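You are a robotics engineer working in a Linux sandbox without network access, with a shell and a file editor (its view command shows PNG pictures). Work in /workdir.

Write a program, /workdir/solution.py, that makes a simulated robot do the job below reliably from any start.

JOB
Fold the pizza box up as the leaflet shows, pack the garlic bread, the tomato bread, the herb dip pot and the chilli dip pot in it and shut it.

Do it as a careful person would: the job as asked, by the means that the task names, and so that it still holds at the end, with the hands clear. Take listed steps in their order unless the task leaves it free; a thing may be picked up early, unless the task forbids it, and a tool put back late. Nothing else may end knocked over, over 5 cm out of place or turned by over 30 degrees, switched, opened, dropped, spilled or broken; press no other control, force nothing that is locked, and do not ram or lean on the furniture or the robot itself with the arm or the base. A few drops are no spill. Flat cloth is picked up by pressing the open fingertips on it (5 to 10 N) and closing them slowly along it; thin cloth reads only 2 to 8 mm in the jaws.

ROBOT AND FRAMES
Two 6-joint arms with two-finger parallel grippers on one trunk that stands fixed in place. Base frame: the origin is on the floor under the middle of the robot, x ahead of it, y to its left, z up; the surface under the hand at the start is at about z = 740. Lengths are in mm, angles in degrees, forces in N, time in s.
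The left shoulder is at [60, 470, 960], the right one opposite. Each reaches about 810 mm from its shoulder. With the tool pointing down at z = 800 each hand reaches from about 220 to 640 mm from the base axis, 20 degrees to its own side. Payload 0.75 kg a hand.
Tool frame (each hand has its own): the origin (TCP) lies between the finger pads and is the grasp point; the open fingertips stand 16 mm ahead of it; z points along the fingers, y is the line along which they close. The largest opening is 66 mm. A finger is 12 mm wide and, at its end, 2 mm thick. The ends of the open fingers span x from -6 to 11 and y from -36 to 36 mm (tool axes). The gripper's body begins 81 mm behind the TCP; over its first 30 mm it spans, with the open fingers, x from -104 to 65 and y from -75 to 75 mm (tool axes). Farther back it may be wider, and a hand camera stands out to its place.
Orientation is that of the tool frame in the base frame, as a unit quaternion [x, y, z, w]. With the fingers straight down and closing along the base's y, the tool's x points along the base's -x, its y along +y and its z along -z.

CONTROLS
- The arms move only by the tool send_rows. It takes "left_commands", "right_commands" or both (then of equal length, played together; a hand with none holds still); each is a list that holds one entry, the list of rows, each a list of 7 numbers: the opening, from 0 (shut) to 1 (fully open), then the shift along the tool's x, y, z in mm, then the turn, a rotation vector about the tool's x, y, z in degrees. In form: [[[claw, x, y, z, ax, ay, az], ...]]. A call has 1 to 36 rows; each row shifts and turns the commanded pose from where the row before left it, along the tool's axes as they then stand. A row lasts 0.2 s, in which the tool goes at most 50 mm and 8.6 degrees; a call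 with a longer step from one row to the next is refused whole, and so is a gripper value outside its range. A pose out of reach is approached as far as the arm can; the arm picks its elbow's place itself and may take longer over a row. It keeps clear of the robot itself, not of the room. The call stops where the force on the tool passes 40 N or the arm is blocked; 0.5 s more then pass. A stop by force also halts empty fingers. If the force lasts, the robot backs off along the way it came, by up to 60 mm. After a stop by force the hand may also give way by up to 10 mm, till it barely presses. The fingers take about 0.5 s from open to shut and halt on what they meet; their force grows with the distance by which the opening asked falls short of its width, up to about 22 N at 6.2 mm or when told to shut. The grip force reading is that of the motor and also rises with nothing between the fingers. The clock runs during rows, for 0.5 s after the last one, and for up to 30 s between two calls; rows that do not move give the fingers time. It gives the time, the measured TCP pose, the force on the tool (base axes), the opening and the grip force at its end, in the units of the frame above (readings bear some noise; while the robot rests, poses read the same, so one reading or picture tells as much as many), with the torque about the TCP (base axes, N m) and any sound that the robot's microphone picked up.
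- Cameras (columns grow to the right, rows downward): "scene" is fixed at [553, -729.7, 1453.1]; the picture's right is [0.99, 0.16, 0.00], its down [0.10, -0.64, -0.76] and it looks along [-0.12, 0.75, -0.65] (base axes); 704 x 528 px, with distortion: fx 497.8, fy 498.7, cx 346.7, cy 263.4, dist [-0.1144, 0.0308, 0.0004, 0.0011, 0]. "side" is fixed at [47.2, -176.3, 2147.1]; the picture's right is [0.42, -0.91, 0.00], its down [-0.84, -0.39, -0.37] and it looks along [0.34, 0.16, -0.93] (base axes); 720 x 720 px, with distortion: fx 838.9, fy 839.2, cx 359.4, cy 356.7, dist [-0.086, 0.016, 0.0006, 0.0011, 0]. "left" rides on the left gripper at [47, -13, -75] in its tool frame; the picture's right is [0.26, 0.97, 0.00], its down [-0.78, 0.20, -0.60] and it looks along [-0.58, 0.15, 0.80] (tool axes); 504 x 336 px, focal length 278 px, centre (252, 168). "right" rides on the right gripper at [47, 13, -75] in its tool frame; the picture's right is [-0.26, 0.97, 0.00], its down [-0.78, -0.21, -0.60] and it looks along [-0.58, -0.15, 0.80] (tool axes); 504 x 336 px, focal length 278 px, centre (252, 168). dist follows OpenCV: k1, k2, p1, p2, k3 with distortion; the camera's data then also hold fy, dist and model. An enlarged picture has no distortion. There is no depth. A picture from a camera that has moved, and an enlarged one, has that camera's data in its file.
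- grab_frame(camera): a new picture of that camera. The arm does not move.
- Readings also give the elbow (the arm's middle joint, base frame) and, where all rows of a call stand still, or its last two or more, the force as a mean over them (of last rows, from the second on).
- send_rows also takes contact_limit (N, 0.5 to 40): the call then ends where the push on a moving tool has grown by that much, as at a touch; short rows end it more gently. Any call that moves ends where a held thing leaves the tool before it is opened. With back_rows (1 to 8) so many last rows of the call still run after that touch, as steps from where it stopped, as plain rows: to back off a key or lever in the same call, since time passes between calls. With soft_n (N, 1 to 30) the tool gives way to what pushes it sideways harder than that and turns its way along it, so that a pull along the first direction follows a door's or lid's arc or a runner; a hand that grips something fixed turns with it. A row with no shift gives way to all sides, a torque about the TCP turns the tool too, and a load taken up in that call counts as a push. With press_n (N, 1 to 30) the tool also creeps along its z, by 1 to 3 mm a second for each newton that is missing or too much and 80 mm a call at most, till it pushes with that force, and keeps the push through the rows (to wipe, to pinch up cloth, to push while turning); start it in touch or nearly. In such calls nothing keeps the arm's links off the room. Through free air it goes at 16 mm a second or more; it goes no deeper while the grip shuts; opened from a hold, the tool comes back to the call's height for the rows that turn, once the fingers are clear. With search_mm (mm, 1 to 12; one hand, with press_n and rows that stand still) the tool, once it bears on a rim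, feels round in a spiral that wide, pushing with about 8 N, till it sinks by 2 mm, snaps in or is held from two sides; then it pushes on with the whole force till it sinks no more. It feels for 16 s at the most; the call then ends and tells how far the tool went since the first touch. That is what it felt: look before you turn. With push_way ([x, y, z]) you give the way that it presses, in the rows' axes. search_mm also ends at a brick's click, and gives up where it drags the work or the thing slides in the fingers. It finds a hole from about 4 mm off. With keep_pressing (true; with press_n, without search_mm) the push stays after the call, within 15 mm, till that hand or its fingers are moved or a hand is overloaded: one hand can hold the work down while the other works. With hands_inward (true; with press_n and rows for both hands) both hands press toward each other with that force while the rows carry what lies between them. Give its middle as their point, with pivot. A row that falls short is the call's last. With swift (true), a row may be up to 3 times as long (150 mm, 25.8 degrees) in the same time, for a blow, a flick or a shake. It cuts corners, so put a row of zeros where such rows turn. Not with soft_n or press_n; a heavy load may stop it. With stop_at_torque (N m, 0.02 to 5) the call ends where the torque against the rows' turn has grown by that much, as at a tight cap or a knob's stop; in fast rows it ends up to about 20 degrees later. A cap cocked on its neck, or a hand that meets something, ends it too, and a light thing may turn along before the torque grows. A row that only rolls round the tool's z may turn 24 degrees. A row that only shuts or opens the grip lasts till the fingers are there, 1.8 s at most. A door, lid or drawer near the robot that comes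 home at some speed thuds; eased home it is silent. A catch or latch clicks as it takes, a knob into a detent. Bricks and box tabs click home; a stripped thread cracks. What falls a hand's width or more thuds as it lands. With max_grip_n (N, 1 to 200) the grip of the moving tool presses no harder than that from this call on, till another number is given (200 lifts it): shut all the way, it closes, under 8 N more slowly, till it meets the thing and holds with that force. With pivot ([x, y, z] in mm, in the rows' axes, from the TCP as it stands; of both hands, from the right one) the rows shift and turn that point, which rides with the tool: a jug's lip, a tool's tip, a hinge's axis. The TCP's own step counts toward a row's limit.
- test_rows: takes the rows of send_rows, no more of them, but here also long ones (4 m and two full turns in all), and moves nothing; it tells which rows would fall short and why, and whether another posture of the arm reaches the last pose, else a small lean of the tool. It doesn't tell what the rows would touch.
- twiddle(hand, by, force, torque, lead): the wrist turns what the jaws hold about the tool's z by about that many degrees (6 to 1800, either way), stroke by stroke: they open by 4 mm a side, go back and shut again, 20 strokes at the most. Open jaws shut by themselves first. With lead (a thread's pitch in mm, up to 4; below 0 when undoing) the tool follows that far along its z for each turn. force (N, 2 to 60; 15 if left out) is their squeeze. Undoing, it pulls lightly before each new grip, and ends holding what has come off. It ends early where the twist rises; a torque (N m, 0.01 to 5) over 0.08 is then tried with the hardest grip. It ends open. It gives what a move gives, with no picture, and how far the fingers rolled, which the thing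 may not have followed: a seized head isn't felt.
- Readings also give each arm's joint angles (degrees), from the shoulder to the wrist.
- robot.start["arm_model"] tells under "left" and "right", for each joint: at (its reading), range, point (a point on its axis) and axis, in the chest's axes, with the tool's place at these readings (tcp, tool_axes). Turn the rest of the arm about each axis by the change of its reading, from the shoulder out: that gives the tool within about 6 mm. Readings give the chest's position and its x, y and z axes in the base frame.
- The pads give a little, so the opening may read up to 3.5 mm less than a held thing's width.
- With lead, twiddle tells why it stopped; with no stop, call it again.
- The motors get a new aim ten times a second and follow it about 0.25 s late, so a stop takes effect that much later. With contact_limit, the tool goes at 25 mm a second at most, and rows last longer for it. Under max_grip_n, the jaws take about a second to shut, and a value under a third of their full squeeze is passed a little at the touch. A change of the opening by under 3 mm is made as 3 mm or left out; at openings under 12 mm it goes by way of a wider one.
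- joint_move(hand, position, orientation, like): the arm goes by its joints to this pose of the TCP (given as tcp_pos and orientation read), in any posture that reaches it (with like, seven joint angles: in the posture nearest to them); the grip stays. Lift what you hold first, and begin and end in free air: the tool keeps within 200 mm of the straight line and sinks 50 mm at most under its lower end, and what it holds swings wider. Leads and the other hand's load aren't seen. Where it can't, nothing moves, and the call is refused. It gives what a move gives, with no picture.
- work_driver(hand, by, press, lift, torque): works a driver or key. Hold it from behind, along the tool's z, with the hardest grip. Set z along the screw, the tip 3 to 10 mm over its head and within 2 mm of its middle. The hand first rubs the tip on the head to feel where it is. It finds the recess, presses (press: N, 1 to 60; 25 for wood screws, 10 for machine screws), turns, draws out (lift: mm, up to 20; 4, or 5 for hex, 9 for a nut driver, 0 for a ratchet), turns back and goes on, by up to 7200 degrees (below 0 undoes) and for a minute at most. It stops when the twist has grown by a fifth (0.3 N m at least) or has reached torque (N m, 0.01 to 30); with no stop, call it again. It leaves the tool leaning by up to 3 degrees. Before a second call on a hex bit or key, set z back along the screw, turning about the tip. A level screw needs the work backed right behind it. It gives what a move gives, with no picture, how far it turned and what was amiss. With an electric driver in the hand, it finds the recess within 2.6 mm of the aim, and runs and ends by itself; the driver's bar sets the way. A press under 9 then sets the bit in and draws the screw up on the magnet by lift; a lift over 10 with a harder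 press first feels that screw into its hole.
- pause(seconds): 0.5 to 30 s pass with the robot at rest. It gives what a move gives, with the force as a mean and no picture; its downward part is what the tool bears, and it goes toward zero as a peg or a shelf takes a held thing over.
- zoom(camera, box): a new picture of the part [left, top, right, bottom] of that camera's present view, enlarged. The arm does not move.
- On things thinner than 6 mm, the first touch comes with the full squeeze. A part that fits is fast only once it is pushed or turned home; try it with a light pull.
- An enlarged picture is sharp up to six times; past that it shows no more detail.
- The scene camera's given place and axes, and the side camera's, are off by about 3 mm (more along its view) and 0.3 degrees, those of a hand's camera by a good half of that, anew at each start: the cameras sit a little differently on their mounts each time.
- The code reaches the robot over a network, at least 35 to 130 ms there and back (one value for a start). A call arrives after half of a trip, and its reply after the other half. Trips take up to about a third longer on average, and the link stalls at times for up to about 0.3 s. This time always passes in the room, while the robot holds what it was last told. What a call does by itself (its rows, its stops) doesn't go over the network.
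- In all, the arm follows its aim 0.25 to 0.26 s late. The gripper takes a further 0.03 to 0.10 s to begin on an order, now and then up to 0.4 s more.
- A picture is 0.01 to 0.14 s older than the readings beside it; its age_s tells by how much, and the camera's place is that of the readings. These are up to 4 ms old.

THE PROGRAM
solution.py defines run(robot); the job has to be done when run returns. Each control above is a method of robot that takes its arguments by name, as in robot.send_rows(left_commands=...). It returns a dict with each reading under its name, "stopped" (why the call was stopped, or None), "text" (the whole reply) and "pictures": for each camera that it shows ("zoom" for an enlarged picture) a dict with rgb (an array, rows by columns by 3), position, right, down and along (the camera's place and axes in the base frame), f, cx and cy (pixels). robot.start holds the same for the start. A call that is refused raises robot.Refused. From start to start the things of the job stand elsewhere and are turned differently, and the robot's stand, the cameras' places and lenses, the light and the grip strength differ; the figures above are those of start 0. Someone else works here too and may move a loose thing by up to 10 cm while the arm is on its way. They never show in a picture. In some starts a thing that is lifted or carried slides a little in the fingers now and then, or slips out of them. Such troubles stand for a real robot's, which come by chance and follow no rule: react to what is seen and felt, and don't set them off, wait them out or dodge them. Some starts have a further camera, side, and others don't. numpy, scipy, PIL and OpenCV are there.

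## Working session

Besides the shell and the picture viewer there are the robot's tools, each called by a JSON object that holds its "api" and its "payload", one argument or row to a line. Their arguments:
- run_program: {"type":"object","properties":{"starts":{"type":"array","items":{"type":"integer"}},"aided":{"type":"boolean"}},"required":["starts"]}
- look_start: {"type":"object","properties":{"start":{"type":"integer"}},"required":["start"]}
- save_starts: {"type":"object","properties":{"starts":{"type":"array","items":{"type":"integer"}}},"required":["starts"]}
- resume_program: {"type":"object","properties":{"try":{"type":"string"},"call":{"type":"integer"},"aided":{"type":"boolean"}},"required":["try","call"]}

Start 0 reads:
time_s: 0.0
left_tcp_pos: [368.0, 198.2, 1014.3]
left_orientation: [0.001, 1.0, 0.007, -0.008]
left_contact_force: [-0.1, 0.8, 0.6]
left_wrist_torque: [0.01, 0.0, 0.01]
left_gripper_width: 66.1
left_finger_force: 0.0
left_joint angles: [41.4, 11.2, 0.0, 84.3, 0.0, 85.8, 41.3]
left_elbow: [147.1, 392.9, 1243.2]
right_tcp_pos: [333.4, -113.8, 1042.0]
right_orientation: [-0.004, 1.0, -0.008, -0.007]
right_contact_force: [0.0, 0.3, 0.3]
right_wrist_torque: [-0.02, -0.01, 0.02]
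right_gripper_width: 66.1
right_finger_force: 0.1
right_joint angles: [52.4, 19.0, 0.0, 67.7, 0.1, 94.6, 52.0]
right_elbow: [154.0, -348.2, 1224.0]
chest position: [-0.1, 0.1, 960.1]
chest axes: [[1.0, 0.0, 0.0], [0.0, 1.0, 0.0], [0.0, 0.0, 1.0]]
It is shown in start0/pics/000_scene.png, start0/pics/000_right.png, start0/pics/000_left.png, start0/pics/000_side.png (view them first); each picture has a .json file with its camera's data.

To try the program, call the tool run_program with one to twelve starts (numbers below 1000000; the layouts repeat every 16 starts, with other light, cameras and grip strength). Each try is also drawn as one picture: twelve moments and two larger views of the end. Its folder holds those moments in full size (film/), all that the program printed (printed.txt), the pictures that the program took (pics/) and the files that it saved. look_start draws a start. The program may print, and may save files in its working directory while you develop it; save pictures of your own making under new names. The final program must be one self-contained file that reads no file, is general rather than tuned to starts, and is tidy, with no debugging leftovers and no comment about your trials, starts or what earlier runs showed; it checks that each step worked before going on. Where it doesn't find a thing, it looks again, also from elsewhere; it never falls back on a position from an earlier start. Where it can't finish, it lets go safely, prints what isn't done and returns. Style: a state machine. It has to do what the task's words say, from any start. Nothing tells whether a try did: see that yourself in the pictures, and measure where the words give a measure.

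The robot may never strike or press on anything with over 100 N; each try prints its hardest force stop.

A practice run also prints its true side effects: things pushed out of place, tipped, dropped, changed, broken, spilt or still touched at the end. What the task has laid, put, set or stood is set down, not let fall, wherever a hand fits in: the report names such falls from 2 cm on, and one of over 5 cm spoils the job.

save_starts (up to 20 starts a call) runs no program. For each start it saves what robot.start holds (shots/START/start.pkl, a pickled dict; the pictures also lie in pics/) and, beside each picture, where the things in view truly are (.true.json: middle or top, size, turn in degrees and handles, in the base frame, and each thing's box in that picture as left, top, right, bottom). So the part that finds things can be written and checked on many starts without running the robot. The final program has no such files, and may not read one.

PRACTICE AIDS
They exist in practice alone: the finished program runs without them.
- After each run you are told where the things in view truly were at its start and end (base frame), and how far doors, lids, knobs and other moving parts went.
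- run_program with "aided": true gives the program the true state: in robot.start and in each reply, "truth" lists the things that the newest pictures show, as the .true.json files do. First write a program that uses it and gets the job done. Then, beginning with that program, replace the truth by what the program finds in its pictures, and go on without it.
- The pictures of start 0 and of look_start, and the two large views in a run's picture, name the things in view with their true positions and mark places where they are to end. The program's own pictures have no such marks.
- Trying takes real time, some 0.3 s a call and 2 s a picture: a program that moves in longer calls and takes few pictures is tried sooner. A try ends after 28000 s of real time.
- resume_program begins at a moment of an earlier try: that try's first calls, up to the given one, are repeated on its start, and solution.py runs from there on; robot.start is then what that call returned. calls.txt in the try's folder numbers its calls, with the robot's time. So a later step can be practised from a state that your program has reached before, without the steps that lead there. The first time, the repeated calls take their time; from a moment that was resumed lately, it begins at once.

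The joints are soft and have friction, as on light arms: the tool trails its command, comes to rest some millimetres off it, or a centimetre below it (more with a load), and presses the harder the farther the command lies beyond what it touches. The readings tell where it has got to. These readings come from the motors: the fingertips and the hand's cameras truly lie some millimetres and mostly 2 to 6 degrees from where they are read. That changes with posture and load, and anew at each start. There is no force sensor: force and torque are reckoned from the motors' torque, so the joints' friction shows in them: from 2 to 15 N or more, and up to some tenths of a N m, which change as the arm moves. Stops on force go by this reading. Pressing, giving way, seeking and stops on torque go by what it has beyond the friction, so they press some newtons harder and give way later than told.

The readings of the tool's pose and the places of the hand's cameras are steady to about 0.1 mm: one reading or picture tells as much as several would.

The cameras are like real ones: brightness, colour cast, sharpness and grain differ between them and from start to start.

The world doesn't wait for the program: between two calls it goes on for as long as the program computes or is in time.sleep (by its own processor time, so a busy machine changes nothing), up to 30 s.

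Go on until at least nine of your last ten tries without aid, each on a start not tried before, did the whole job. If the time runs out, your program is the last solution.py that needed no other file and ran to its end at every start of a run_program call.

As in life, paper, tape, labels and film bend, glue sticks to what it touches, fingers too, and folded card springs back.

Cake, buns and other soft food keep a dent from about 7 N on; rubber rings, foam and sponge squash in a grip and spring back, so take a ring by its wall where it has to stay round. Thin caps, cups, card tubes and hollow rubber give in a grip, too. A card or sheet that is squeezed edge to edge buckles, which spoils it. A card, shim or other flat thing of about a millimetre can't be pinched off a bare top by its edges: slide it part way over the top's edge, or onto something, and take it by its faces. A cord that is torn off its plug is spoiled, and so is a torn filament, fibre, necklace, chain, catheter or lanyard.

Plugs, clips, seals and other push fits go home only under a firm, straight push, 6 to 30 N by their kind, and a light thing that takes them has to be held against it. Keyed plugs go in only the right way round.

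```bash
cd /workdir; ls -laR . | head -50; cat start0/pics/*.json; nproc; free -g; python3 -V
```

```text
.:
total 16
drwxr-xr-x  4 agent agent 4096 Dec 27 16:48 .
drwxr-xr-x 22 root  root  4096 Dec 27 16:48 ..
drwxr-xr-x  2 agent agent 4096 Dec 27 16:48 pics
drwxr-xr-x  3 agent agent 4096 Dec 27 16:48 start0

./pics:
total 8
drwxr-xr-x 2 agent agent 4096 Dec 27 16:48 .
drwxr-xr-x 4 agent agent 4096 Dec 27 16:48 ..

./start0:
total 12
drwxr-xr-x 3 agent agent 4096 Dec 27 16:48 .
drwxr-xr-x 4 agent agent 4096 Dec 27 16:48 ..
drwxr-xr-x 2 agent agent 4096 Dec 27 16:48 pics

./start0/pics:
total 1744
drwxr-xr-x 2 agent agent   4096 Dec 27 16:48 .
drwxr-xr-x 3 agent agent   4096 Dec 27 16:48 ..
-rw-r--r-- 1 agent agent    195 Jan  1  1970 000_left.json
-rw-r--r-- 1 agent agent 247212 Jan  1  1970 000_left.png
-rw-r--r-- 1 agent agent    197 Jan  1  1970 000_right.json
-rw-r--r-- 1 agent agent 226727 Jan  1  1970 000_right.png
-rw-r--r-- 1 agent agent    274 Jan  1  1970 000_scene.json
-rw-r--r-- 1 agent agent 561210 Jan  1  1970 000_scene.png
-rw-r--r-- 1 agent agent    269 Jan  1  1970 000_side.json
-rw-r--r-- 1 agent agent 716184 Jan  1  1970 000_side.png
{"position": [321.7, 184.6, 1091.2], "right": [-0.2547, 0.9668, 0.0192], "down": [0.7857, 0.1954, 0.587], "along": [0.5638, 0.1646, -0.8094], "f": 278.4, "cx": 252.0, "cy": 168.0, "age_s": 0.048}{"position": [287.8, -100.9, 1118.2], "right": [0.2483, 0.9686, -0.0177], "down": [0.786, -0.1908, 0.5881], "along": [0.5662, -0.1599, -0.8086], "f": 278.4, "cx": 252.0, "cy": 168.0, "age_s": 0.05}{"position": [553.0, -729.7, 1453.1], "right": [0.9874, 0.1583, 0.0], "down": [0.1025, -0.6392, -0.7622], "along": [-0.1207, 0.7526, -0.6473], "f": 497.8, "cx": 346.7, "cy": 263.4, "fy": 498.7, "dist": [-0.1144, 0.0308, 0.0004, 0.0011,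 0], "model": "radial", "age_s": 0.081}{"position": [47.2, -176.3, 2147.1], "right": [0.4214, -0.9069, 0.0], "down": [-0.8407, -0.3906, -0.3749], "along": [0.34, 0.158, -0.9271], "f": 838.9, "cx": 359.4, "cy": 356.7, "fy": 839.2, "dist": [-0.086, 0.016, 0.0006, 0.0011, 0], "model": "radial", "age_s": 0.073}2
               total        used        free      shared  buff/cache   available
Mem:               3           0           3           0           0           3
Swap:              0           0           0
Python 3.13.15
```

View /workdir/start0/pics/000_scene.png

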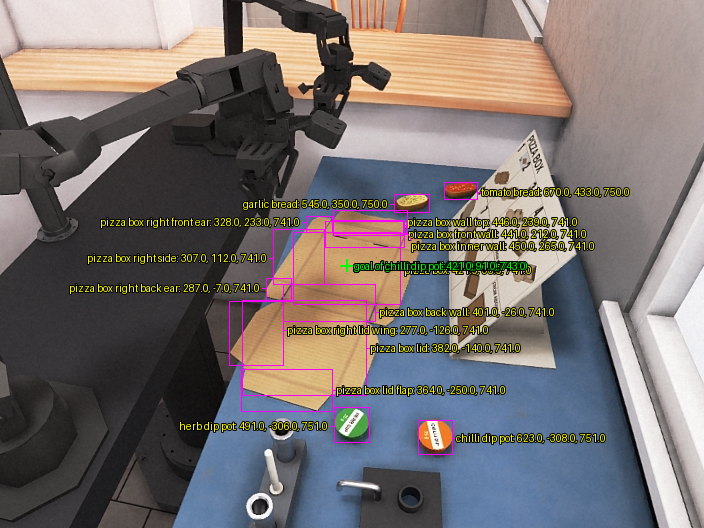

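View /workdir/start0/pics/000_side.png

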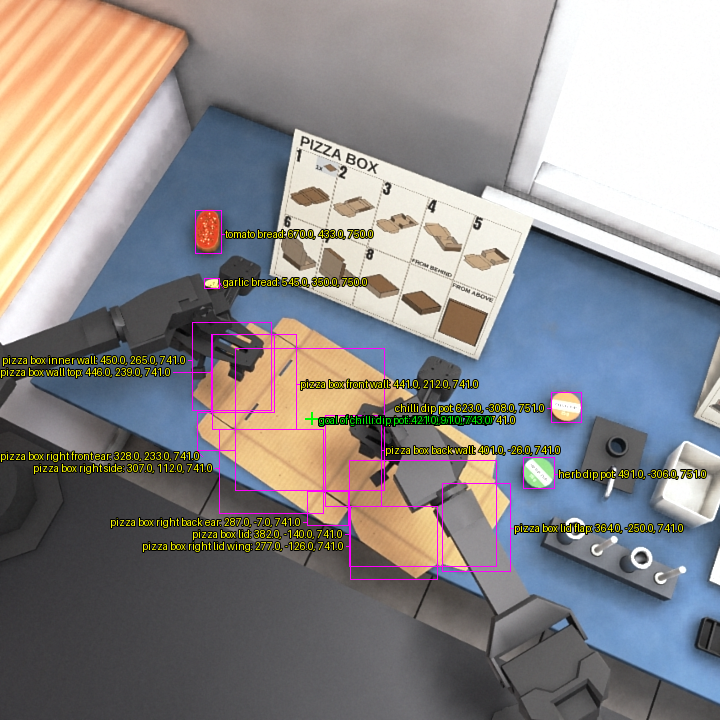

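View /workdir/start0/pics/000_left.png

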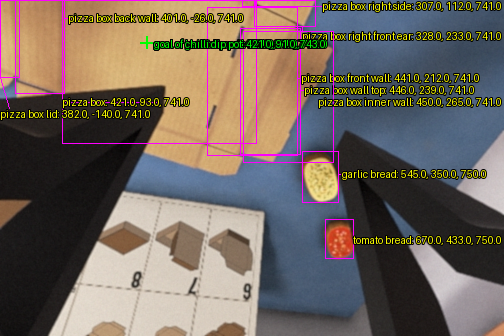

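View /workdir/start0/pics/000_right.png

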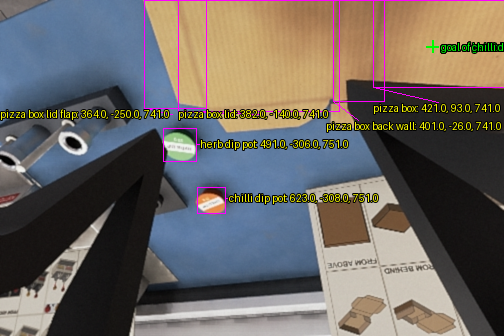

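{"api": "save_starts", "payload": {
  "starts": [0,1,2,3,4,5,6,7,8,9,10,11,12,13,14,15]
}}

```text
shots/0: start.pkl, pics/000_scene.true.json, pics/000_right.true.json, pics/000_left.true.json, pics/000_side.true.json
shots/1: start.pkl, pics/000_scene.true.json, pics/000_right.true.json, pics/000_left.true.json, pics/000_side.true.json
shots/2: start.pkl, pics/000_scene.true.json, pics/000_right.true.json, pics/000_left.true.json, pics/000_side.true.json
shots/3: start.pkl, pics/000_scene.true.json, pics/000_right.true.json, pics/000_left.true.json, pics/000_side.true.json
shots/4: start.pkl, pics/000_scene.true.json, pics/000_right.true.json, pics/000_left.true.json, pics/000_side.true.json
shots/5: start.pkl, pics/000_scene.true.json, pics/000_right.true.json, pics/000_left.true.json, pics/000_side.true.json
shots/6: start.pkl, pics/000_scene.true.json, pics/000_right.true.json, pics/000_left.true.json, pics/000_side.true.json
shots/7: start.pkl, pics/000_scene.true.json, pics/000_right.true.json, pics/000_left.true.json, pics/000_side.true.json
shots/8: start.pkl, pics/000_scene.true.json, pics/000_right.true.json, pics/000_left.true.json, pics/000_side.true.json
shots/9: start.pkl, pics/000_scene.true.json, pics/000_right.true.json, pics/000_left.true.json, pics/000_side.true.json
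shots/10: start.pkl, pics/000_scene.true.json, pics/000_right.true.json, pics/000_left.true.json, pics/000_side.true.json
shots/11: start.pkl, pics/000_scene.true.json, pics/000_right.true.json, pics/000_left.true.json, pics/000_side.true.json
shots/12: start.pkl, pics/000_scene.true.json, pics/000_right.true.json, pics/000_left.true.json, pics/000_side.true.json
shots/13: start.pkl, pics/000_scene.true.json, pics/000_right.true.json, pics/000_left.true.json, pics/000_side.true.json
shots/14: start.pkl, pics/000_scene.true.json, pics/000_right.true.json, pics/000_left.true.json, pics/000_side.true.json
shots/15: start.pkl, pics/000_scene.true.json, pics/000_right.true.json, pics/000_left.true.json, pics/000_side.true.json
```

```bash
cd /workdir; ls -R shots | head -40; cat shots/0/pics/*side*.true.json; pip list 2>/dev/null
```

```text
shots:
0
1
10
11
12
13
14
15
2
3
4
5
6
7
8
9

shots/0:
pics
start.pkl

shots/0/pics:
000_left.json
000_left.png
000_left.true.json
000_right.json
000_right.png
000_right.true.json
000_scene.json
000_scene.png
000_scene.true.json
000_side.json
000_side.png
000_side.true.json

shots/1:
pics
start.pkl

{"time_s": 0.0, "things": [{"name": "pizza box", "centre": [421.0, 93.0, 741.0], "size": [183.0, 193.0, 3.0], "yaw": 170.0, "tilt": 0, "foot_top_z": [740.0, 743.0], "box": [235, 348, 384, 490]}, {"name": "garlic bread", "centre": [545.0, 350.0, 750.0], "size": [48.0, 89.0, 20.0], "yaw": -57.0, "tilt": 0, "foot_top_z": [740.0, 760.0], "box": [204, 278, 219, 288]}, {"name": "pizza box inside", "top": [421.0, 91.0, 743.0], "size": [156.0, 156.0], "yaw": 170.0}, {"name": "tomato bread", "centre": [670.0, 433.0, 750.0], "size": [48.0, 90.0, 20.0], "yaw": -63.0, "tilt": 0, "foot_top_z": [740.0, 760.0], "box": [195, 210, 221, 253]}, {"name": "herb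 dip pot", "centre": [491.0, -306.0, 751.0], "size": [53.0, 53.0, 22.0], "yaw": -114.0, "tilt": 0, "foot_top_z": [740.0, 762.0], "box": [523, 457, 554, 488]}, {"name": "chilli dip pot", "centre": [623.0, -308.0, 751.0], "size": [53.0, 53.0, 22.0], "yaw": -76.0, "tilt": 0, "foot_top_z": [740.0, 762.0], "box": [551, 392, 581, 422]}, {"name": "pizza box right front ear", "centre": [328.0, 233.0, 741.0], "handles": [[336.0, 254.0, 741.0]], "moves": "turns", "axis": [0.99, -0.17, 0.0], "pivot": [322.0, 204.0, 741.0], "now": -0.0, "shut_open": [90.0, 0.0], "box": [197, 412, 235, 450]}, {"name": "pizza box front wall", "centre": [441.0, 212.0, 741.0], "moves": "turns", "axis": [0.99, -0.17, 0.0], "pivot": [437.0, 188.0, 741.0], "now": -0.0, "shut_open": [90.0, 0.0], "box": [212, 334, 296, 429]}, {"name": "pizza box wall top", "centre": [446.0, 239.0, 741.0], "moves": "turns", "axis": [0.99, -0.17, 0.0], "pivot": [445.0, 235.0, 741.0], "now": -0.0, "shut_open": [90.0, 0.0], "box": [211, 334, 274, 412]}, {"name": "pizza box inner wall", "centre": [450.0, 265.0, 741.0], "handles": [[453.0, 281.0, 741.0]], "moves": "turns", "axis": [0.99, -0.17, 0.0], "pivot": [446.0, 242.0, 741.0], "now": 0.0, "shut_open": [90.0, 0.0], "box": [192, 322, 271, 410]}, {"name": "pizza box right side", "centre": [307.0, 112.0, 741.0], "moves": "turns", "axis": [0.17, 0.99, 0.0], "pivot": [331.0, 108.0, 741.0], "now": 0.0, "shut_open": [90.0, 0.0], "box": [219, 429, 323, 513]}, {"name": "pizza box lid", "centre": [382.0, -140.0, 741.0], "moves": "turns", "axis": [-0.99, 0.17, 0.0], "pivot": [397.0, -50.0, 741.0], "now": 0.0, "shut_open": [90.0, 0.0], "box": [349, 460, 496, 566]}, {"name": "pizza box right lid wing", "centre": [277.0, -126.0, 741.0], "handles": [[262.0, -135.0, 741.0]], "moves": "turns",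 "axis": [0.17, 0.99, 0.0], "pivot": [296.0, -126.0, 741.0], "now": 0.0, "shut_open": [90.0, 0.0], "box": [350, 506, 437, 579]}, {"name": "pizza box back wall", "centre": [401.0, -26.0, 741.0], "moves": "turns", "axis": [-0.99, 0.17, 0.0], "pivot": [405.0, -3.0, 741.0], "now": -0.0, "shut_open": [90.0, 0.0], "box": [325, 415, 381, 506]}, {"name": "pizza box right back ear", "centre": [287.0, -7.0, 741.0], "handles": [[288.0, -28.0, 741.0]], "moves": "turns", "axis": [-0.99, 0.17, 0.0], "pivot": [291.0, 20.0, 741.0], "now": 0.0, "shut_open": [90.0, 0.0], "box": [307, 491, 348, 525]}, {"name": "pizza box lid flap", "centre": [364.0, -250.0, 741.0], "handles": [[361.0, -262.0, 741.0]], "moves": "turns", "axis": [-0.99, 0.17, 0.0], "pivot": [367.0, -230.0, 741.0], "now": 0.0, "shut_open": [90.0, 0.0], "box": [442, 483, 510, 571]}]}
```

```bash
cd /workdir; cat > t1.py <<'E'
import json,pickle,numpy as np
for s in range(16):
    d=pickle.load(open(f'shots/{s}/start.pkl','rb'))
    if s==0:
        for k,v in d.items():
            if k!='pictures': print(k,':',v)
    T={}
    for c in ['scene','side','left','right']:
        try:
            for t in json.load(open(f'shots/{s}/pics/000_{c}.true.json'))['things']: T[t['name']]=t
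        except Exception as e: print('no',c)
    print(s, d['pictures']['scene']['position'], d['left_tcp_pos'], d['right_tcp_pos'])
    for n,t in T.items():
        if 'size' in t: print('   ',n,t.get('centre',t.get('top')),t['size'],t['yaw'])
E
python3 t1.py
python3 -c "
from PIL import Image
for c,w,h in (('scene',704,528),):
  for k in range(4):
    im=Image.new('RGB',(w*2,h*2))
    for i in range(4):
        im.paste(Image.open(f'shots/{k*4+i}/pics/000_{c}.png'),((i%2)*w,(i//2)*h))
    im.save(f'/tmp/m_{c}{k}.png')
"
```

```text
stopped : None
text : time_s: 0.0
left_tcp_pos: [368.0, 198.2, 1014.3]
left_orientation: [0.001, 1.0, 0.007, -0.008]
left_contact_force: [-0.1, 0.8, 0.6]
left_wrist_torque: [0.01, 0.0, 0.01]
left_gripper_width: 66.1
left_finger_force: 0.0
left_joint angles: [41.4, 11.2, 0.0, 84.3, 0.0, 85.8, 41.3]
left_elbow: [147.1, 392.9, 1243.2]
right_tcp_pos: [333.4, -113.8, 1042.0]
right_orientation: [-0.004, 1.0, -0.008, -0.007]
right_contact_force: [0.0, 0.3, 0.3]
right_wrist_torque: [-0.02, -0.01, 0.02]
right_gripper_width: 66.1
right_finger_force: 0.1
right_joint angles: [52.4, 19.0, 0.0, 67.7, 0.1, 94.6, 52.0]
right_elbow: [154.0, -348.2, 1224.0]
chest position: [-0.1, 0.1, 960.1]
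chest axes: [[1.0, 0.0, 0.0], [0.0, 1.0, 0.0], [0.0, 0.0, 1.0]]
time_s : 0.0
left_tcp_pos : [368.0, 198.2, 1014.3]
left_orientation : [0.001, 1.0, 0.007, -0.008]
left_contact_force : [-0.1, 0.8, 0.6]
left_wrist_torque : [0.01, 0.0, 0.01]
left_gripper_width : 66.1
left_finger_force : 0.0
left_joint angles : [41.4, 11.2, 0.0, 84.3, 0.0, 85.8, 41.3]
left_elbow : [147.1, 392.9, 1243.2]
right_tcp_pos : [333.4, -113.8, 1042.0]
right_orientation : [-0.004, 1.0, -0.008, -0.007]
right_contact_force : [0.0, 0.3, 0.3]
right_wrist_torque : [-0.02, -0.01, 0.02]
right_gripper_width : 66.1
right_finger_force : 0.1
right_joint angles : [52.4, 19.0, 0.0, 67.7, 0.1, 94.6, 52.0]
right_elbow : [154.0, -348.2, 1224.0]
chest position : [-0.1, 0.1, 960.1]
chest axes : [[1.0, 0.0, 0.0], [0.0, 1.0, 0.0], [0.0, 0.0, 1.0]]
arm_model : {'left': {'at': [41.42, 11.17, 0.0, 84.31, 0.01, 85.8, 41.26], 'range': [[-175.0, 175.0], [-104.0, 70.0], [0.0, 0.0], [2.0, 178.0], [-175.0, 175.0], [-105.0, 126.0], [-175.0, 175.0]], 'point': [[60.0, 470.0, -48.0], [60.0, 470.0, 0.0], [60.0, 470.0, 0.0], [147.4, 392.9, 282.8], [296.7, 261.2, 263.7], [371.4, 195.3, 254.1], [369.6, 196.9, 149.4]], 'axis': [[0.0, 0.0, -1.0], [0.6615, 0.7499, 0.0], [0.0, 0.0, 0.0], [0.6615, 0.7499, 0.0], [-0.7465, 0.6585, 0.0956], [0.6615, 0.7499, -0.0002], [0.0169, -0.0147, 0.9998]], 'slides': [False, False, False, False, False, False, False], 'tcp': [368.0, 198.3, 54.4], 'tool_axes': [[-0.9999, 0.0018, 0.0162], [0.0021, 0.9999, 0.0146], [-0.0161, 0.0147, -0.9998]]}, 'right': {'at': [52.42, 18.98, 0.0, 67.69, 0.15, 94.56, 52.0], 'range': [[-175.0, 175.0], [-104.0, 70.0], [0.0, 0.0], [2.0, 178.0], [-175.0, 175.0], [-105.0, 126.0], [-175.0, 175.0]], 'point': [[60.0, -470.0, -48.1], [60.0, -470.0, 0.0], [60.0, -470.0, 0.0], [153.8, -348.0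, 264.3], [275.6, -189.8, 275.9], [336.5, -110.7, 281.8], [334.9, -112.3, 177.0]], 'axis': [[0.0, 0.0, 1.0], [-0.7925, 0.6098, 0.0], [0.0, 0.0, 0.0], [-0.7925, 0.6098, 0.0], [0.6088, 0.7912, 0.0581], [-0.7926, 0.6097, 0.0026], [-0.0151, -0.0154, -0.9998]], 'slides': [False, False, False, False, False, False, False], 'tcp': [333.5, -113.8, 82.1], 'tool_axes': [[-0.9999, -0.0067, 0.0144], [-0.0069, 0.9999, -0.0153], [-0.0143, -0.0154, -0.9998]]}}
0 [ 553.  -729.7 1453.1] [368.0, 198.2, 1014.3] [333.4, -113.8, 1042.0]
    pizza box [421.0, 93.0, 741.0] [183.0, 193.0, 3.0] 170.0
    garlic bread [545.0, 350.0, 750.0] [48.0, 89.0, 20.0] -57.0
    pizza box inside [421.0, 91.0, 743.0] [156.0, 156.0] 170.0
    tomato bread [670.0, 433.0, 750.0] [48.0, 90.0, 20.0] -63.0
    herb dip pot [491.0, -306.0, 751.0] [53.0, 53.0, 22.0] -114.0
    chilli dip pot [623.0, -308.0, 751.0] [53.0, 53.0, 22.0] -76.0
1 [ 818.2 -361.7 1649.7] [369.3, 347.1, 1014.3] [341.7, -85.1, 982.4]
    pizza box [366.0, 99.0, 741.0] [183.0, 193.0, 3.0] 173.0
    garlic bread [299.0, 477.0, 750.0] [48.0, 89.0, 20.0] -86.0
    pizza box inside [366.0, 98.0, 743.0] [156.0, 156.0] 173.0
    tomato bread [551.0, 505.0, 750.0] [48.0, 90.0, 20.0] -66.0
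    herb dip pot [448.0, -315.0, 751.0] [53.0, 53.0, 22.0] -81.0
    chilli dip pot [648.0, -183.0, 751.0] [53.0, 53.0, 22.0] -80.0
2 [ 703.2 -601.2 1494.5] [449.4, 302.6, 977.3] [349.3, -38.9, 1004.4]
    pizza box [411.0, 154.0, 741.0] [183.0, 193.0, 3.0] 159.0
    garlic bread [466.0, 466.0, 750.0] [48.0, 89.0, 20.0] -105.0
    pizza box inside [410.0, 153.0, 743.0] [156.0, 156.0] 159.0
    tomato bread [671.0, 419.0, 750.0] [48.0, 90.0, 20.0] -102.0
    herb dip pot [401.0, -296.0, 751.0] [53.0, 53.0, 22.0] -76.0
    chilli dip pot [588.0, -284.0, 751.0] [53.0, 53.0, 22.0] -108.0
3 [1.3000e+00 7.6490e+02 1.9647e+03] [334.6, 251.0, 1058.9] [345.3, -68.3, 969.0]
    pizza box [485.0, 182.0, 741.0] [183.0, 193.0, 3.0] -176.0
    garlic bread [350.0, 481.0, 750.0] [48.0, 89.0, 20.0] -114.0
    pizza box inside [486.0, 181.0, 743.0] [156.0, 156.0] -176.0
    tomato bread [637.0, 473.0, 750.0] [48.0, 90.0, 20.0] -93.0
    herb dip pot [395.0, -296.0, 751.0] [53.0, 53.0, 22.0] -83.0
    chilli dip pot [642.0, -185.0, 751.0] [53.0, 53.0, 22.0] -112.0
4 [ 188.9  679.  1472.3] [357.3, 217.0, 1056.2] [341.3, -85.2, 970.8]
    pizza box [422.0, 91.0, 741.0] [183.0, 193.0, 3.0] 175.0
    garlic bread [334.0, 348.0, 750.0] [48.0, 89.0, 20.0] -77.0
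    pizza box inside [422.0, 89.0, 743.0] [156.0, 156.0] 175.0
    tomato bread [469.0, 378.0, 750.0] [48.0, 90.0, 20.0] -99.0
    herb dip pot [525.0, -312.0, 751.0] [53.0, 53.0, 22.0] -84.0
    chilli dip pot [648.0, -255.0, 751.0] [53.0, 53.0, 22.0] -120.0
5 [  29.  1002.1 1559.3] [364.5, 204.2, 1041.9] [347.1, -56.2, 998.8]
    pizza box [481.0, 116.0, 741.0] [183.0, 193.0, 3.0] -179.0
    garlic bread [457.0, 434.0, 750.0] [48.0, 89.0, 20.0] -86.0
    pizza box inside [481.0, 114.0, 743.0] [156.0, 156.0] -179.0
    tomato bread [592.0, 399.0, 750.0] [48.0, 90.0, 20.0] -94.0
    herb dip pot [540.0, -309.0, 751.0] [53.0, 53.0, 22.0] -72.0
    chilli dip pot [693.0, -250.0, 751.0] [53.0, 53.0, 22.0] -72.0
6 [ 221.  -716.6 1721.6] [442.8, 258.8, 974.7] [360.2, -671.6, 986.8]
    pizza box [474.0, 84.0, 741.0] [183.0, 193.0, 3.0] 155.0
    garlic bread [414.0, 384.0, 750.0] [48.0, 89.0, 20.0] -88.0
    pizza box inside [474.0, 83.0, 743.0] [156.0, 156.0] 155.0
    tomato bread [621.0, 368.0, 750.0] [48.0, 90.0, 20.0] -78.0
    herb dip pot [651.0, -157.0, 751.0] [53.0, 53.0, 22.0] -111.0
    chilli dip pot [659.0, -254.0, 751.0] [53.0, 53.0, 22.0] -135.0
    pump plunger [455.0, -438.0, 811.0] [19.0, 19.0, 134.0] -90.0
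    drip tray [410.0, -735.0, 749.0] [190.0, 53.0, 18.0] -88.0
    pump barrel [455.0, -492.0, 794.0] [34.0, 32.0, 101.0] -90.0
7 [  39.2 -797.3 1858.8] [374.9, 292.8, 1025.3] [282.9, -54.0, 1058.0]
    pizza box [488.0, 145.0, 741.0] [183.0, 193.0, 3.0] 171.0
    garlic bread [342.0, 406.0, 750.0] [48.0, 89.0, 20.0] -54.0
    pizza box inside [488.0, 144.0, 743.0] [156.0, 156.0] 171.0
    tomato bread [632.0, 476.0, 750.0] [48.0, 90.0, 20.0] -93.0
    herb dip pot [453.0, -300.0, 751.0] [53.0, 53.0, 22.0] -60.0
    chilli dip pot [591.0, -276.0, 751.0] [53.0, 53.0, 22.0] -118.0
8 [ -48.   754.1 1373.3] [391.0, 237.6, 1023.7] [283.6, -49.7, 1066.1]
    pizza box [446.0, 170.0, 741.0] [183.0, 193.0, 3.0] -176.0
    garlic bread [613.0, 402.0, 750.0] [48.0, 89.0, 20.0] -90.0
    pizza box inside [446.0, 169.0, 743.0] [156.0, 156.0] -176.0
    tomato bread [649.0, 506.0, 750.0] [48.0, 90.0, 20.0] -90.0
    herb dip pot [519.0, -301.0, 751.0] [53.0, 53.0, 22.0] -71.0
    chilli dip pot [684.0, -240.0, 751.0] [53.0, 53.0, 22.0] -134.0
9 [ 268.  -594.6 1567.6] [352.7, 340.2, 1002.3] [287.1, -3.6, 1001.5]
    pizza box [387.0, 186.0, 741.0] [183.0, 193.0, 3.0] 175.0
    garlic bread [364.0, 472.0, 750.0] [48.0, 89.0, 20.0] -104.0
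    pizza box inside [387.0, 184.0, 743.0] [156.0, 156.0] 175.0
    tomato bread [571.0, 475.0, 750.0] [48.0, 90.0, 20.0] -109.0
    herb dip pot [329.0, -294.0, 751.0] [53.0, 53.0, 22.0] -54.0
    chilli dip pot [624.0, -279.0, 751.0] [53.0, 53.0, 22.0] -91.0
10 [ 169.   755.6 1563.4] [351.4, 226.5, 1074.3] [348.2, -50.9, 1001.5]
    pizza box [397.0, 153.0, 741.0] [183.0, 193.0, 3.0] -175.0
    garlic bread [433.0, 509.0, 750.0] [48.0, 89.0, 20.0] -121.0
    pizza box inside [397.0, 152.0, 743.0] [156.0, 156.0] -175.0
    tomato bread [650.0, 405.0, 750.0] [48.0, 90.0, 20.0] -75.0
    herb dip pot [345.0, -288.0, 751.0] [53.0, 53.0, 22.0] -86.0
    chilli dip pot [631.0, -300.0, 751.0] [53.0, 53.0, 22.0] -127.0
11 [ 293.2 -989.7 1591.1] [442.4, 388.1, 1020.5] [349.5, -30.0, 965.9]
    pizza box [455.0, 139.0, 741.0] [183.0, 193.0, 3.0] 177.0
    garlic bread [490.0, 423.0, 750.0] [48.0, 89.0, 20.0] -106.0
    pizza box inside [455.0, 138.0, 743.0] [156.0, 156.0] 177.0
    tomato bread [626.0, 489.0, 750.0] [48.0, 90.0, 20.0] -109.0
    herb dip pot [522.0, -303.0, 751.0] [53.0, 53.0, 22.0] -86.0
    chilli dip pot [690.0, -156.0, 751.0] [53.0, 53.0, 22.0] -111.0
12 [ -69.  -292.3 1590.1] [409.0, 316.1, 1002.7] [338.8, -96.0, 989.2]
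    pizza box [445.0, 136.0, 741.0] [183.0, 193.0, 3.0] -179.0
    garlic bread [468.0, 416.0, 750.0] [48.0, 89.0, 20.0] -82.0
    pizza box inside [445.0, 135.0, 743.0] [156.0, 156.0] -179.0
    tomato bread [679.0, 422.0, 750.0] [48.0, 90.0, 20.0] -118.0
    herb dip pot [532.0, -312.0, 751.0] [53.0, 53.0, 22.0] -111.0
    chilli dip pot [697.0, -290.0, 751.0] [53.0, 53.0, 22.0] -123.0
13 [ 214.8  810.6 1367. ] [306.5, 178.3, 1069.7] [342.1, -82.6, 1022.5]
    pizza box [445.0, 60.0, 741.0] [183.0, 193.0, 3.0] 147.0
    garlic bread [399.0, 368.0, 750.0] [48.0, 89.0, 20.0] -75.0
    pizza box inside [444.0, 59.0, 743.0] [156.0, 156.0] 147.0
    tomato bread [520.0, 385.0, 750.0] [48.0, 90.0, 20.0] -117.0
    herb dip pot [445.0, -292.0, 751.0] [53.0, 53.0, 22.0] -77.0
    chilli dip pot [638.0, -287.0, 751.0] [53.0, 53.0, 22.0] -108.0
14 [ 240.6 -462.9 1633.1] [355.3, 220.9, 1026.6] [335.5, -107.5, 991.4]
    pizza box [455.0, 100.0, 741.0] [183.0, 193.0, 3.0] 163.0
    garlic bread [469.0, 411.0, 750.0] [48.0, 89.0, 20.0] -103.0
    pizza box inside [454.0, 99.0, 743.0] [156.0, 156.0] 163.0
    tomato bread [616.0, 493.0, 750.0] [48.0, 90.0, 20.0] -100.0
    herb dip pot [501.0, -279.0, 751.0] [53.0, 53.0, 22.0] -78.0
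    chilli dip pot [679.0, -256.0, 751.0] [53.0, 53.0, 22.0] -104.0
15 [ 108.6 1162.4 2194.2] [401.2, 318.4, 1022.4] [349.7, -34.0, 995.6]
    pizza box [447.0, 134.0, 741.0] [183.0, 193.0, 3.0] -176.0
    garlic bread [465.0, 433.0, 750.0] [48.0, 89.0, 20.0] -69.0
    pizza box inside [448.0, 132.0, 743.0] [156.0, 156.0] -176.0
    tomato bread [642.0, 459.0, 750.0] [48.0, 90.0, 20.0] -116.0
    herb dip pot [453.0, -312.0, 751.0] [53.0, 53.0, 22.0] -82.0
    chilli dip pot [661.0, -163.0, 751.0] [53.0, 53.0, 22.0] -134.0
```

View /tmp/m_scene0.png

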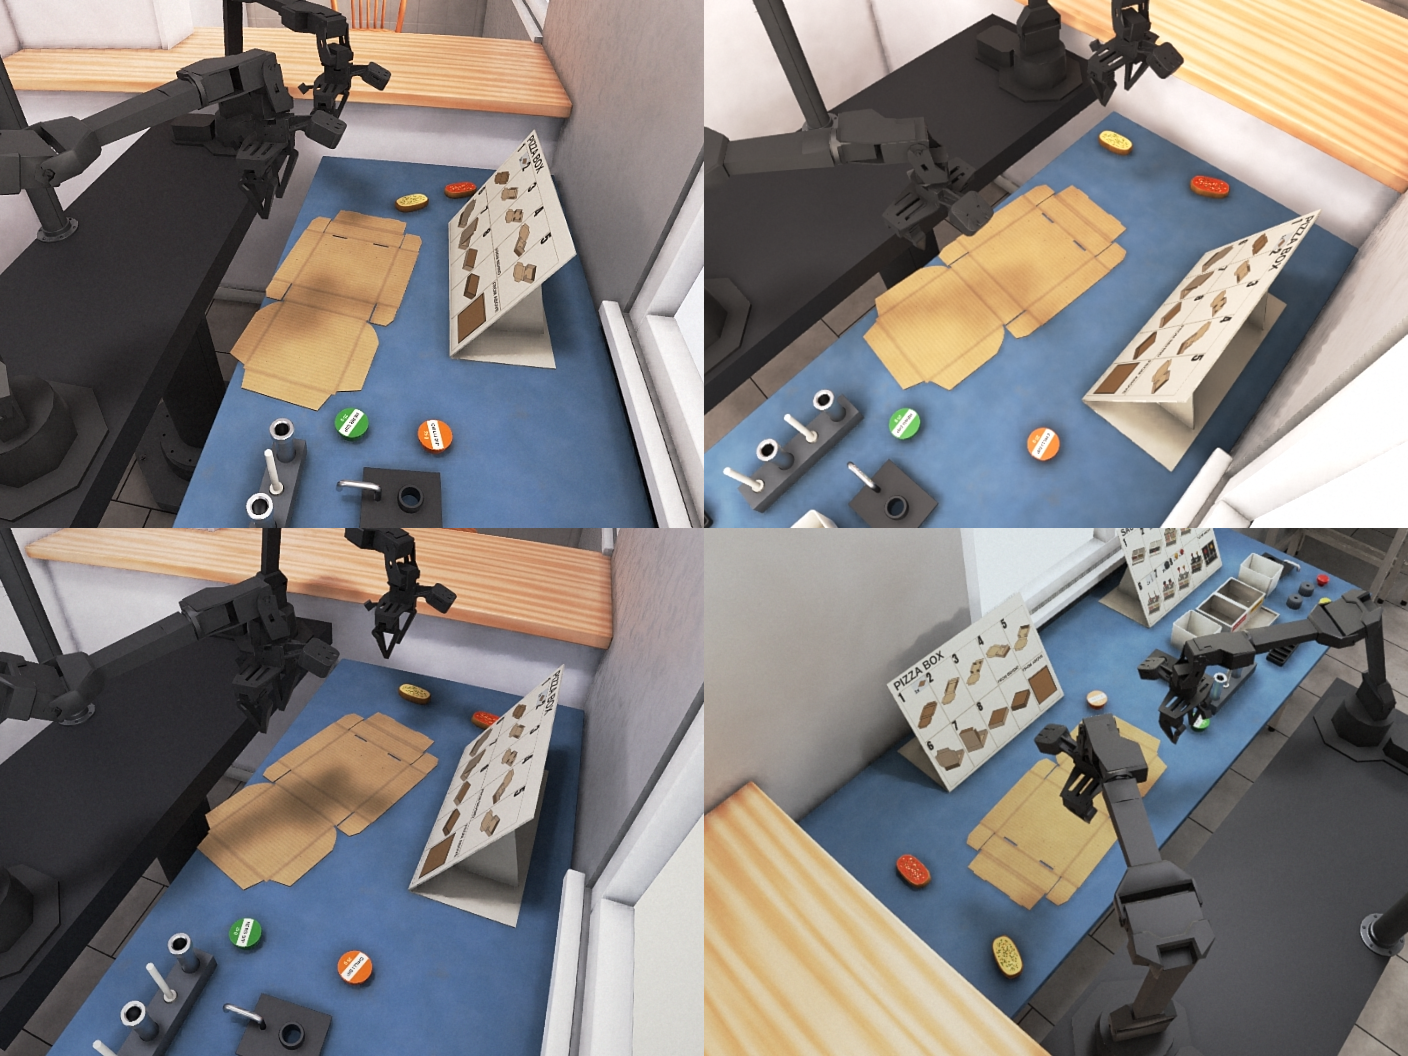

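View /tmp/m_scene1.png

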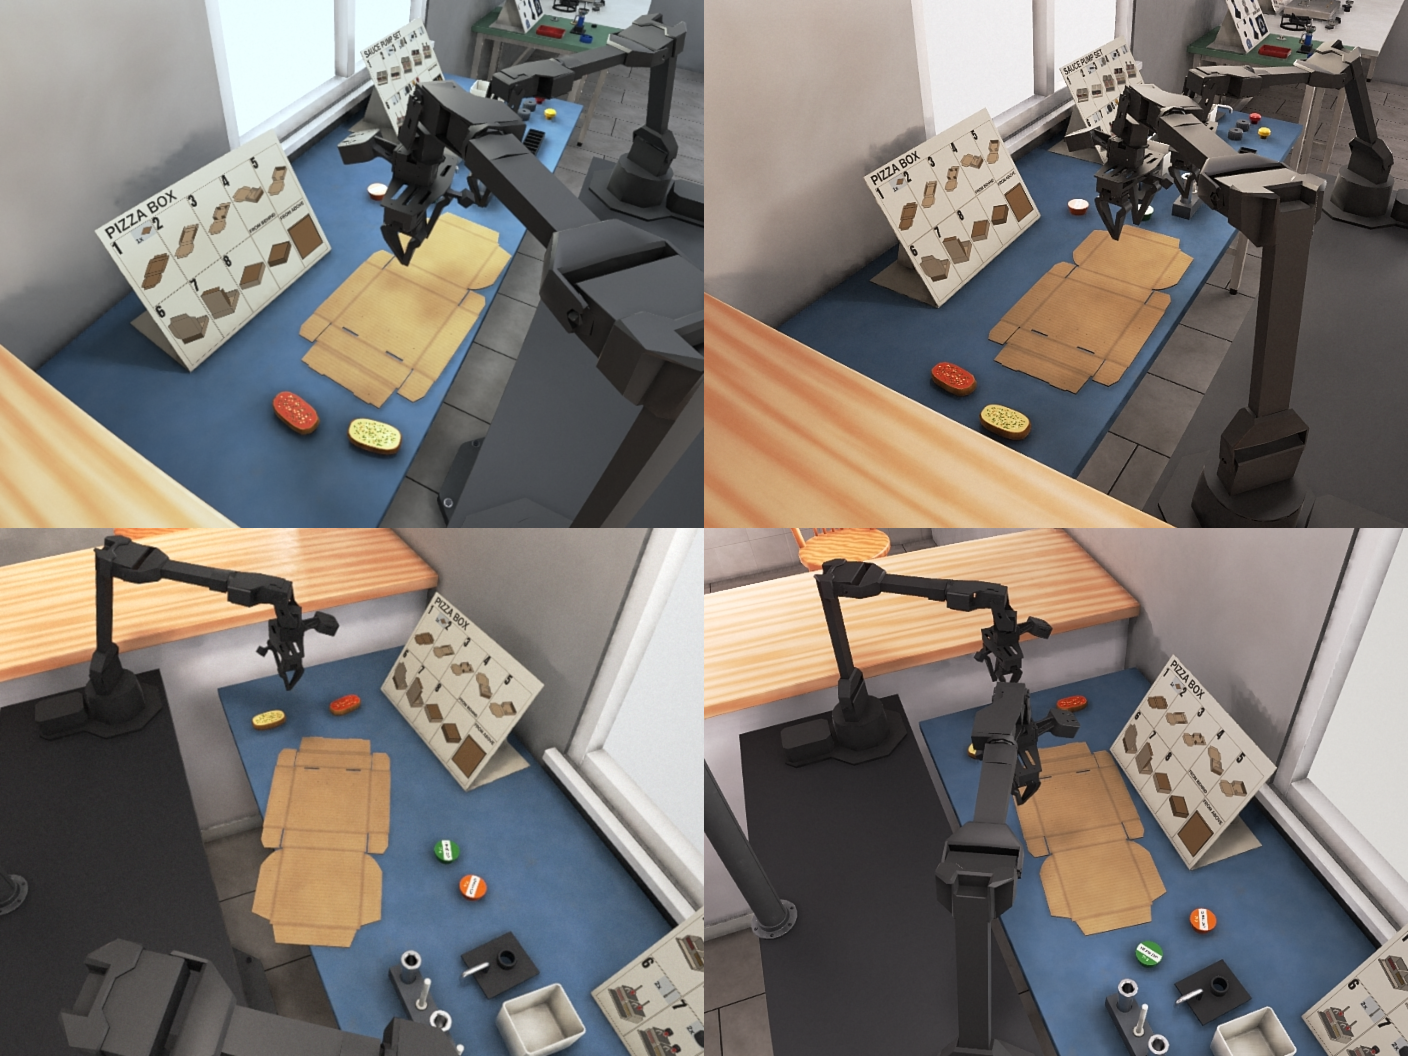

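View /tmp/m_scene2.png

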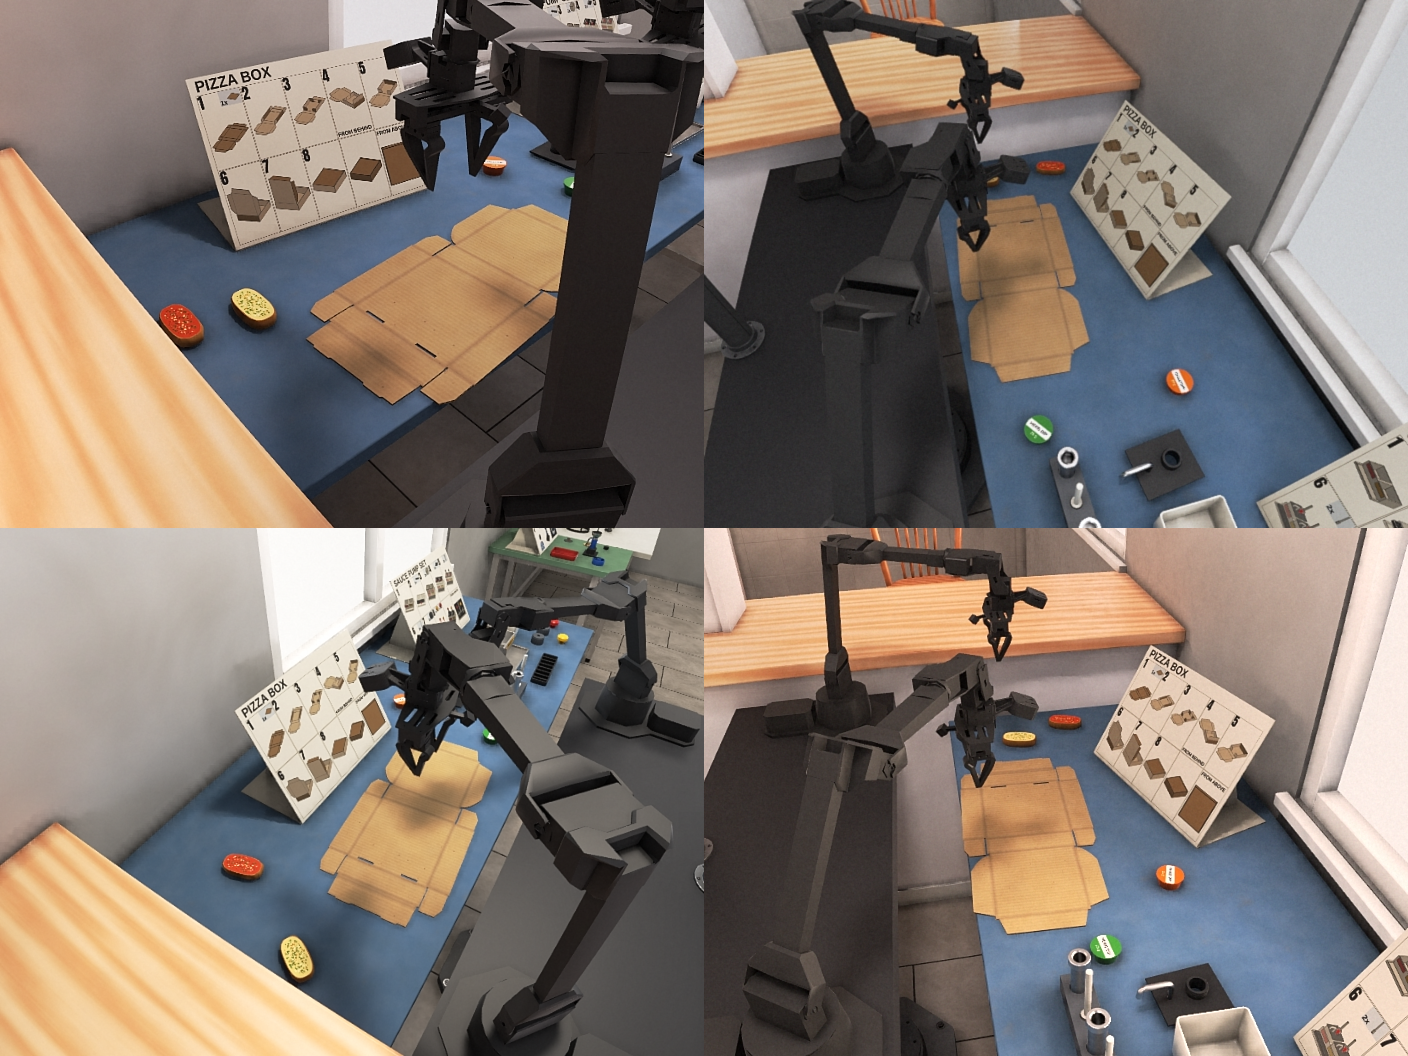

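View /tmp/m_scene3.png

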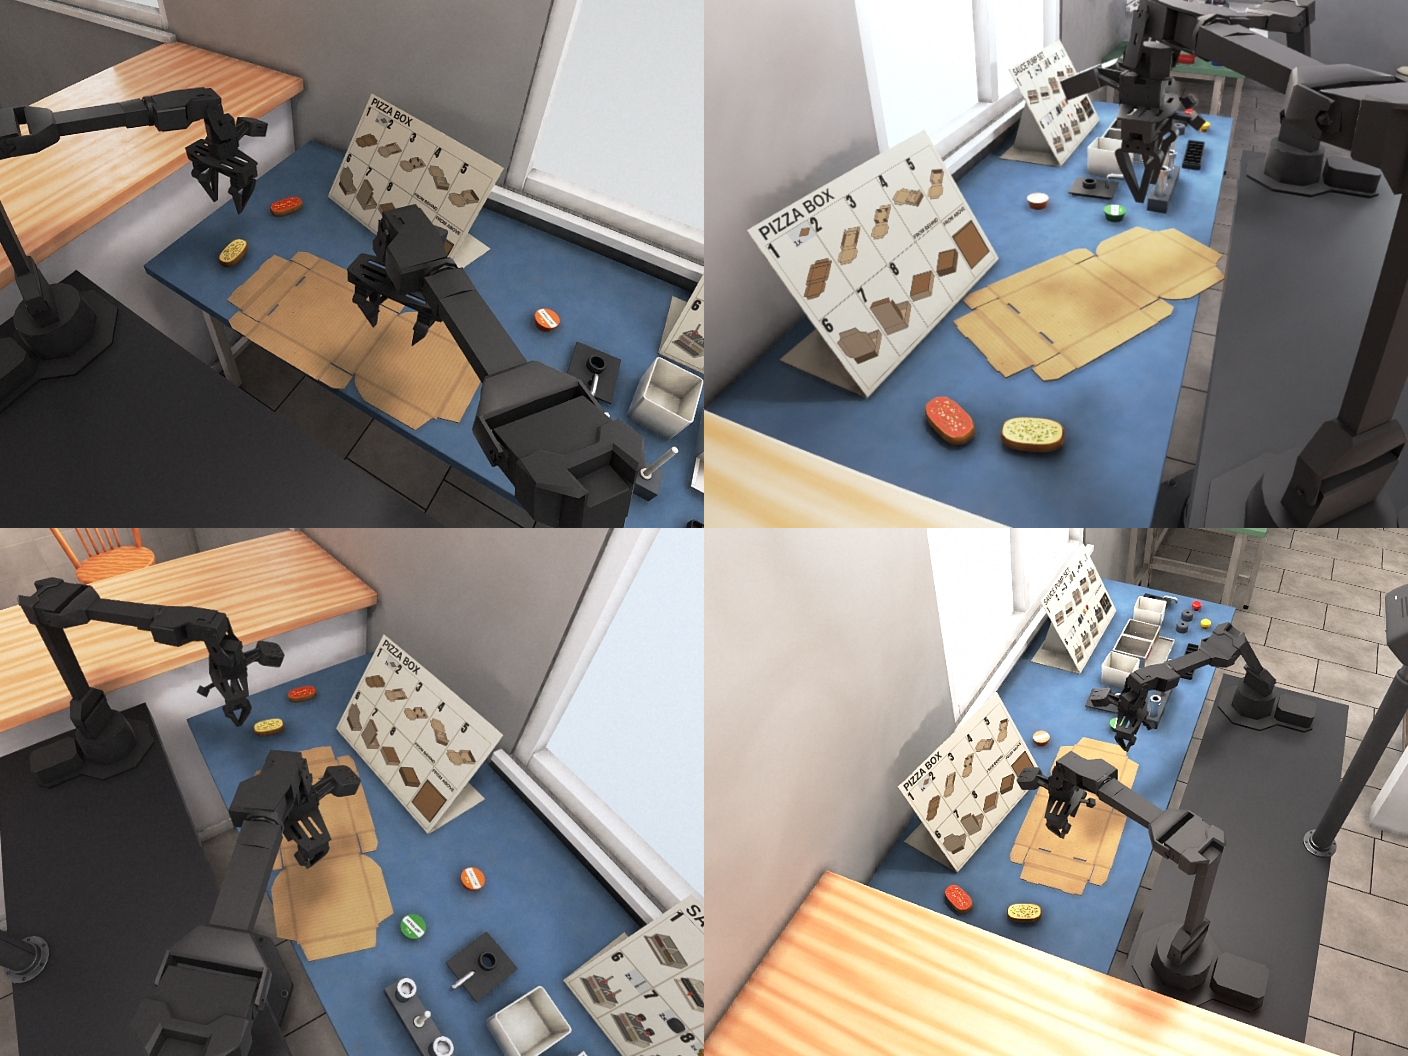

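```bash
cd /workdir; cat > solution.py <<'E'
import numpy as np
from PIL import Image
def run(robot):
    print(robot.start.keys())
    print(robot.start.get('truth'))
    print([m for m in dir(robot) if not m.startswith('_')])
    for i,b in enumerate([[270,120,540,370],[285,140,405,260],[370,180,490,300],[420,200,540,320],[265,200,385,320],[340,240,460,360]]):
        r=robot.zoom(camera='side',box=b)
        print(r['text'], r['pictures']['zoom']['rgb'].shape, {k:v for k,v in r['pictures']['zoom'].items() if k!='rgb'})
    r=robot.joint_move(hand='left',position=[350,480,1050],orientation=[0,1,0,0])
    print(r['text'])
    r=robot.joint_move(hand='right',position=[350,-480,1050],orientation=[0,1,0,0])
    print(r['text'])
    for b in [[180,280,520,600],[180,300,340,460],[260,400,420,560],[360,430,520,590],[270,300,430,460]]:
        r=robot.zoom(camera='side',box=b)
    r=robot.send_rows(left_commands=[[[1,0,0,10,0,0,0]]])
    print(r['text'],r.keys(),r['pictures'].keys())
E
```

```text
(no output)
```

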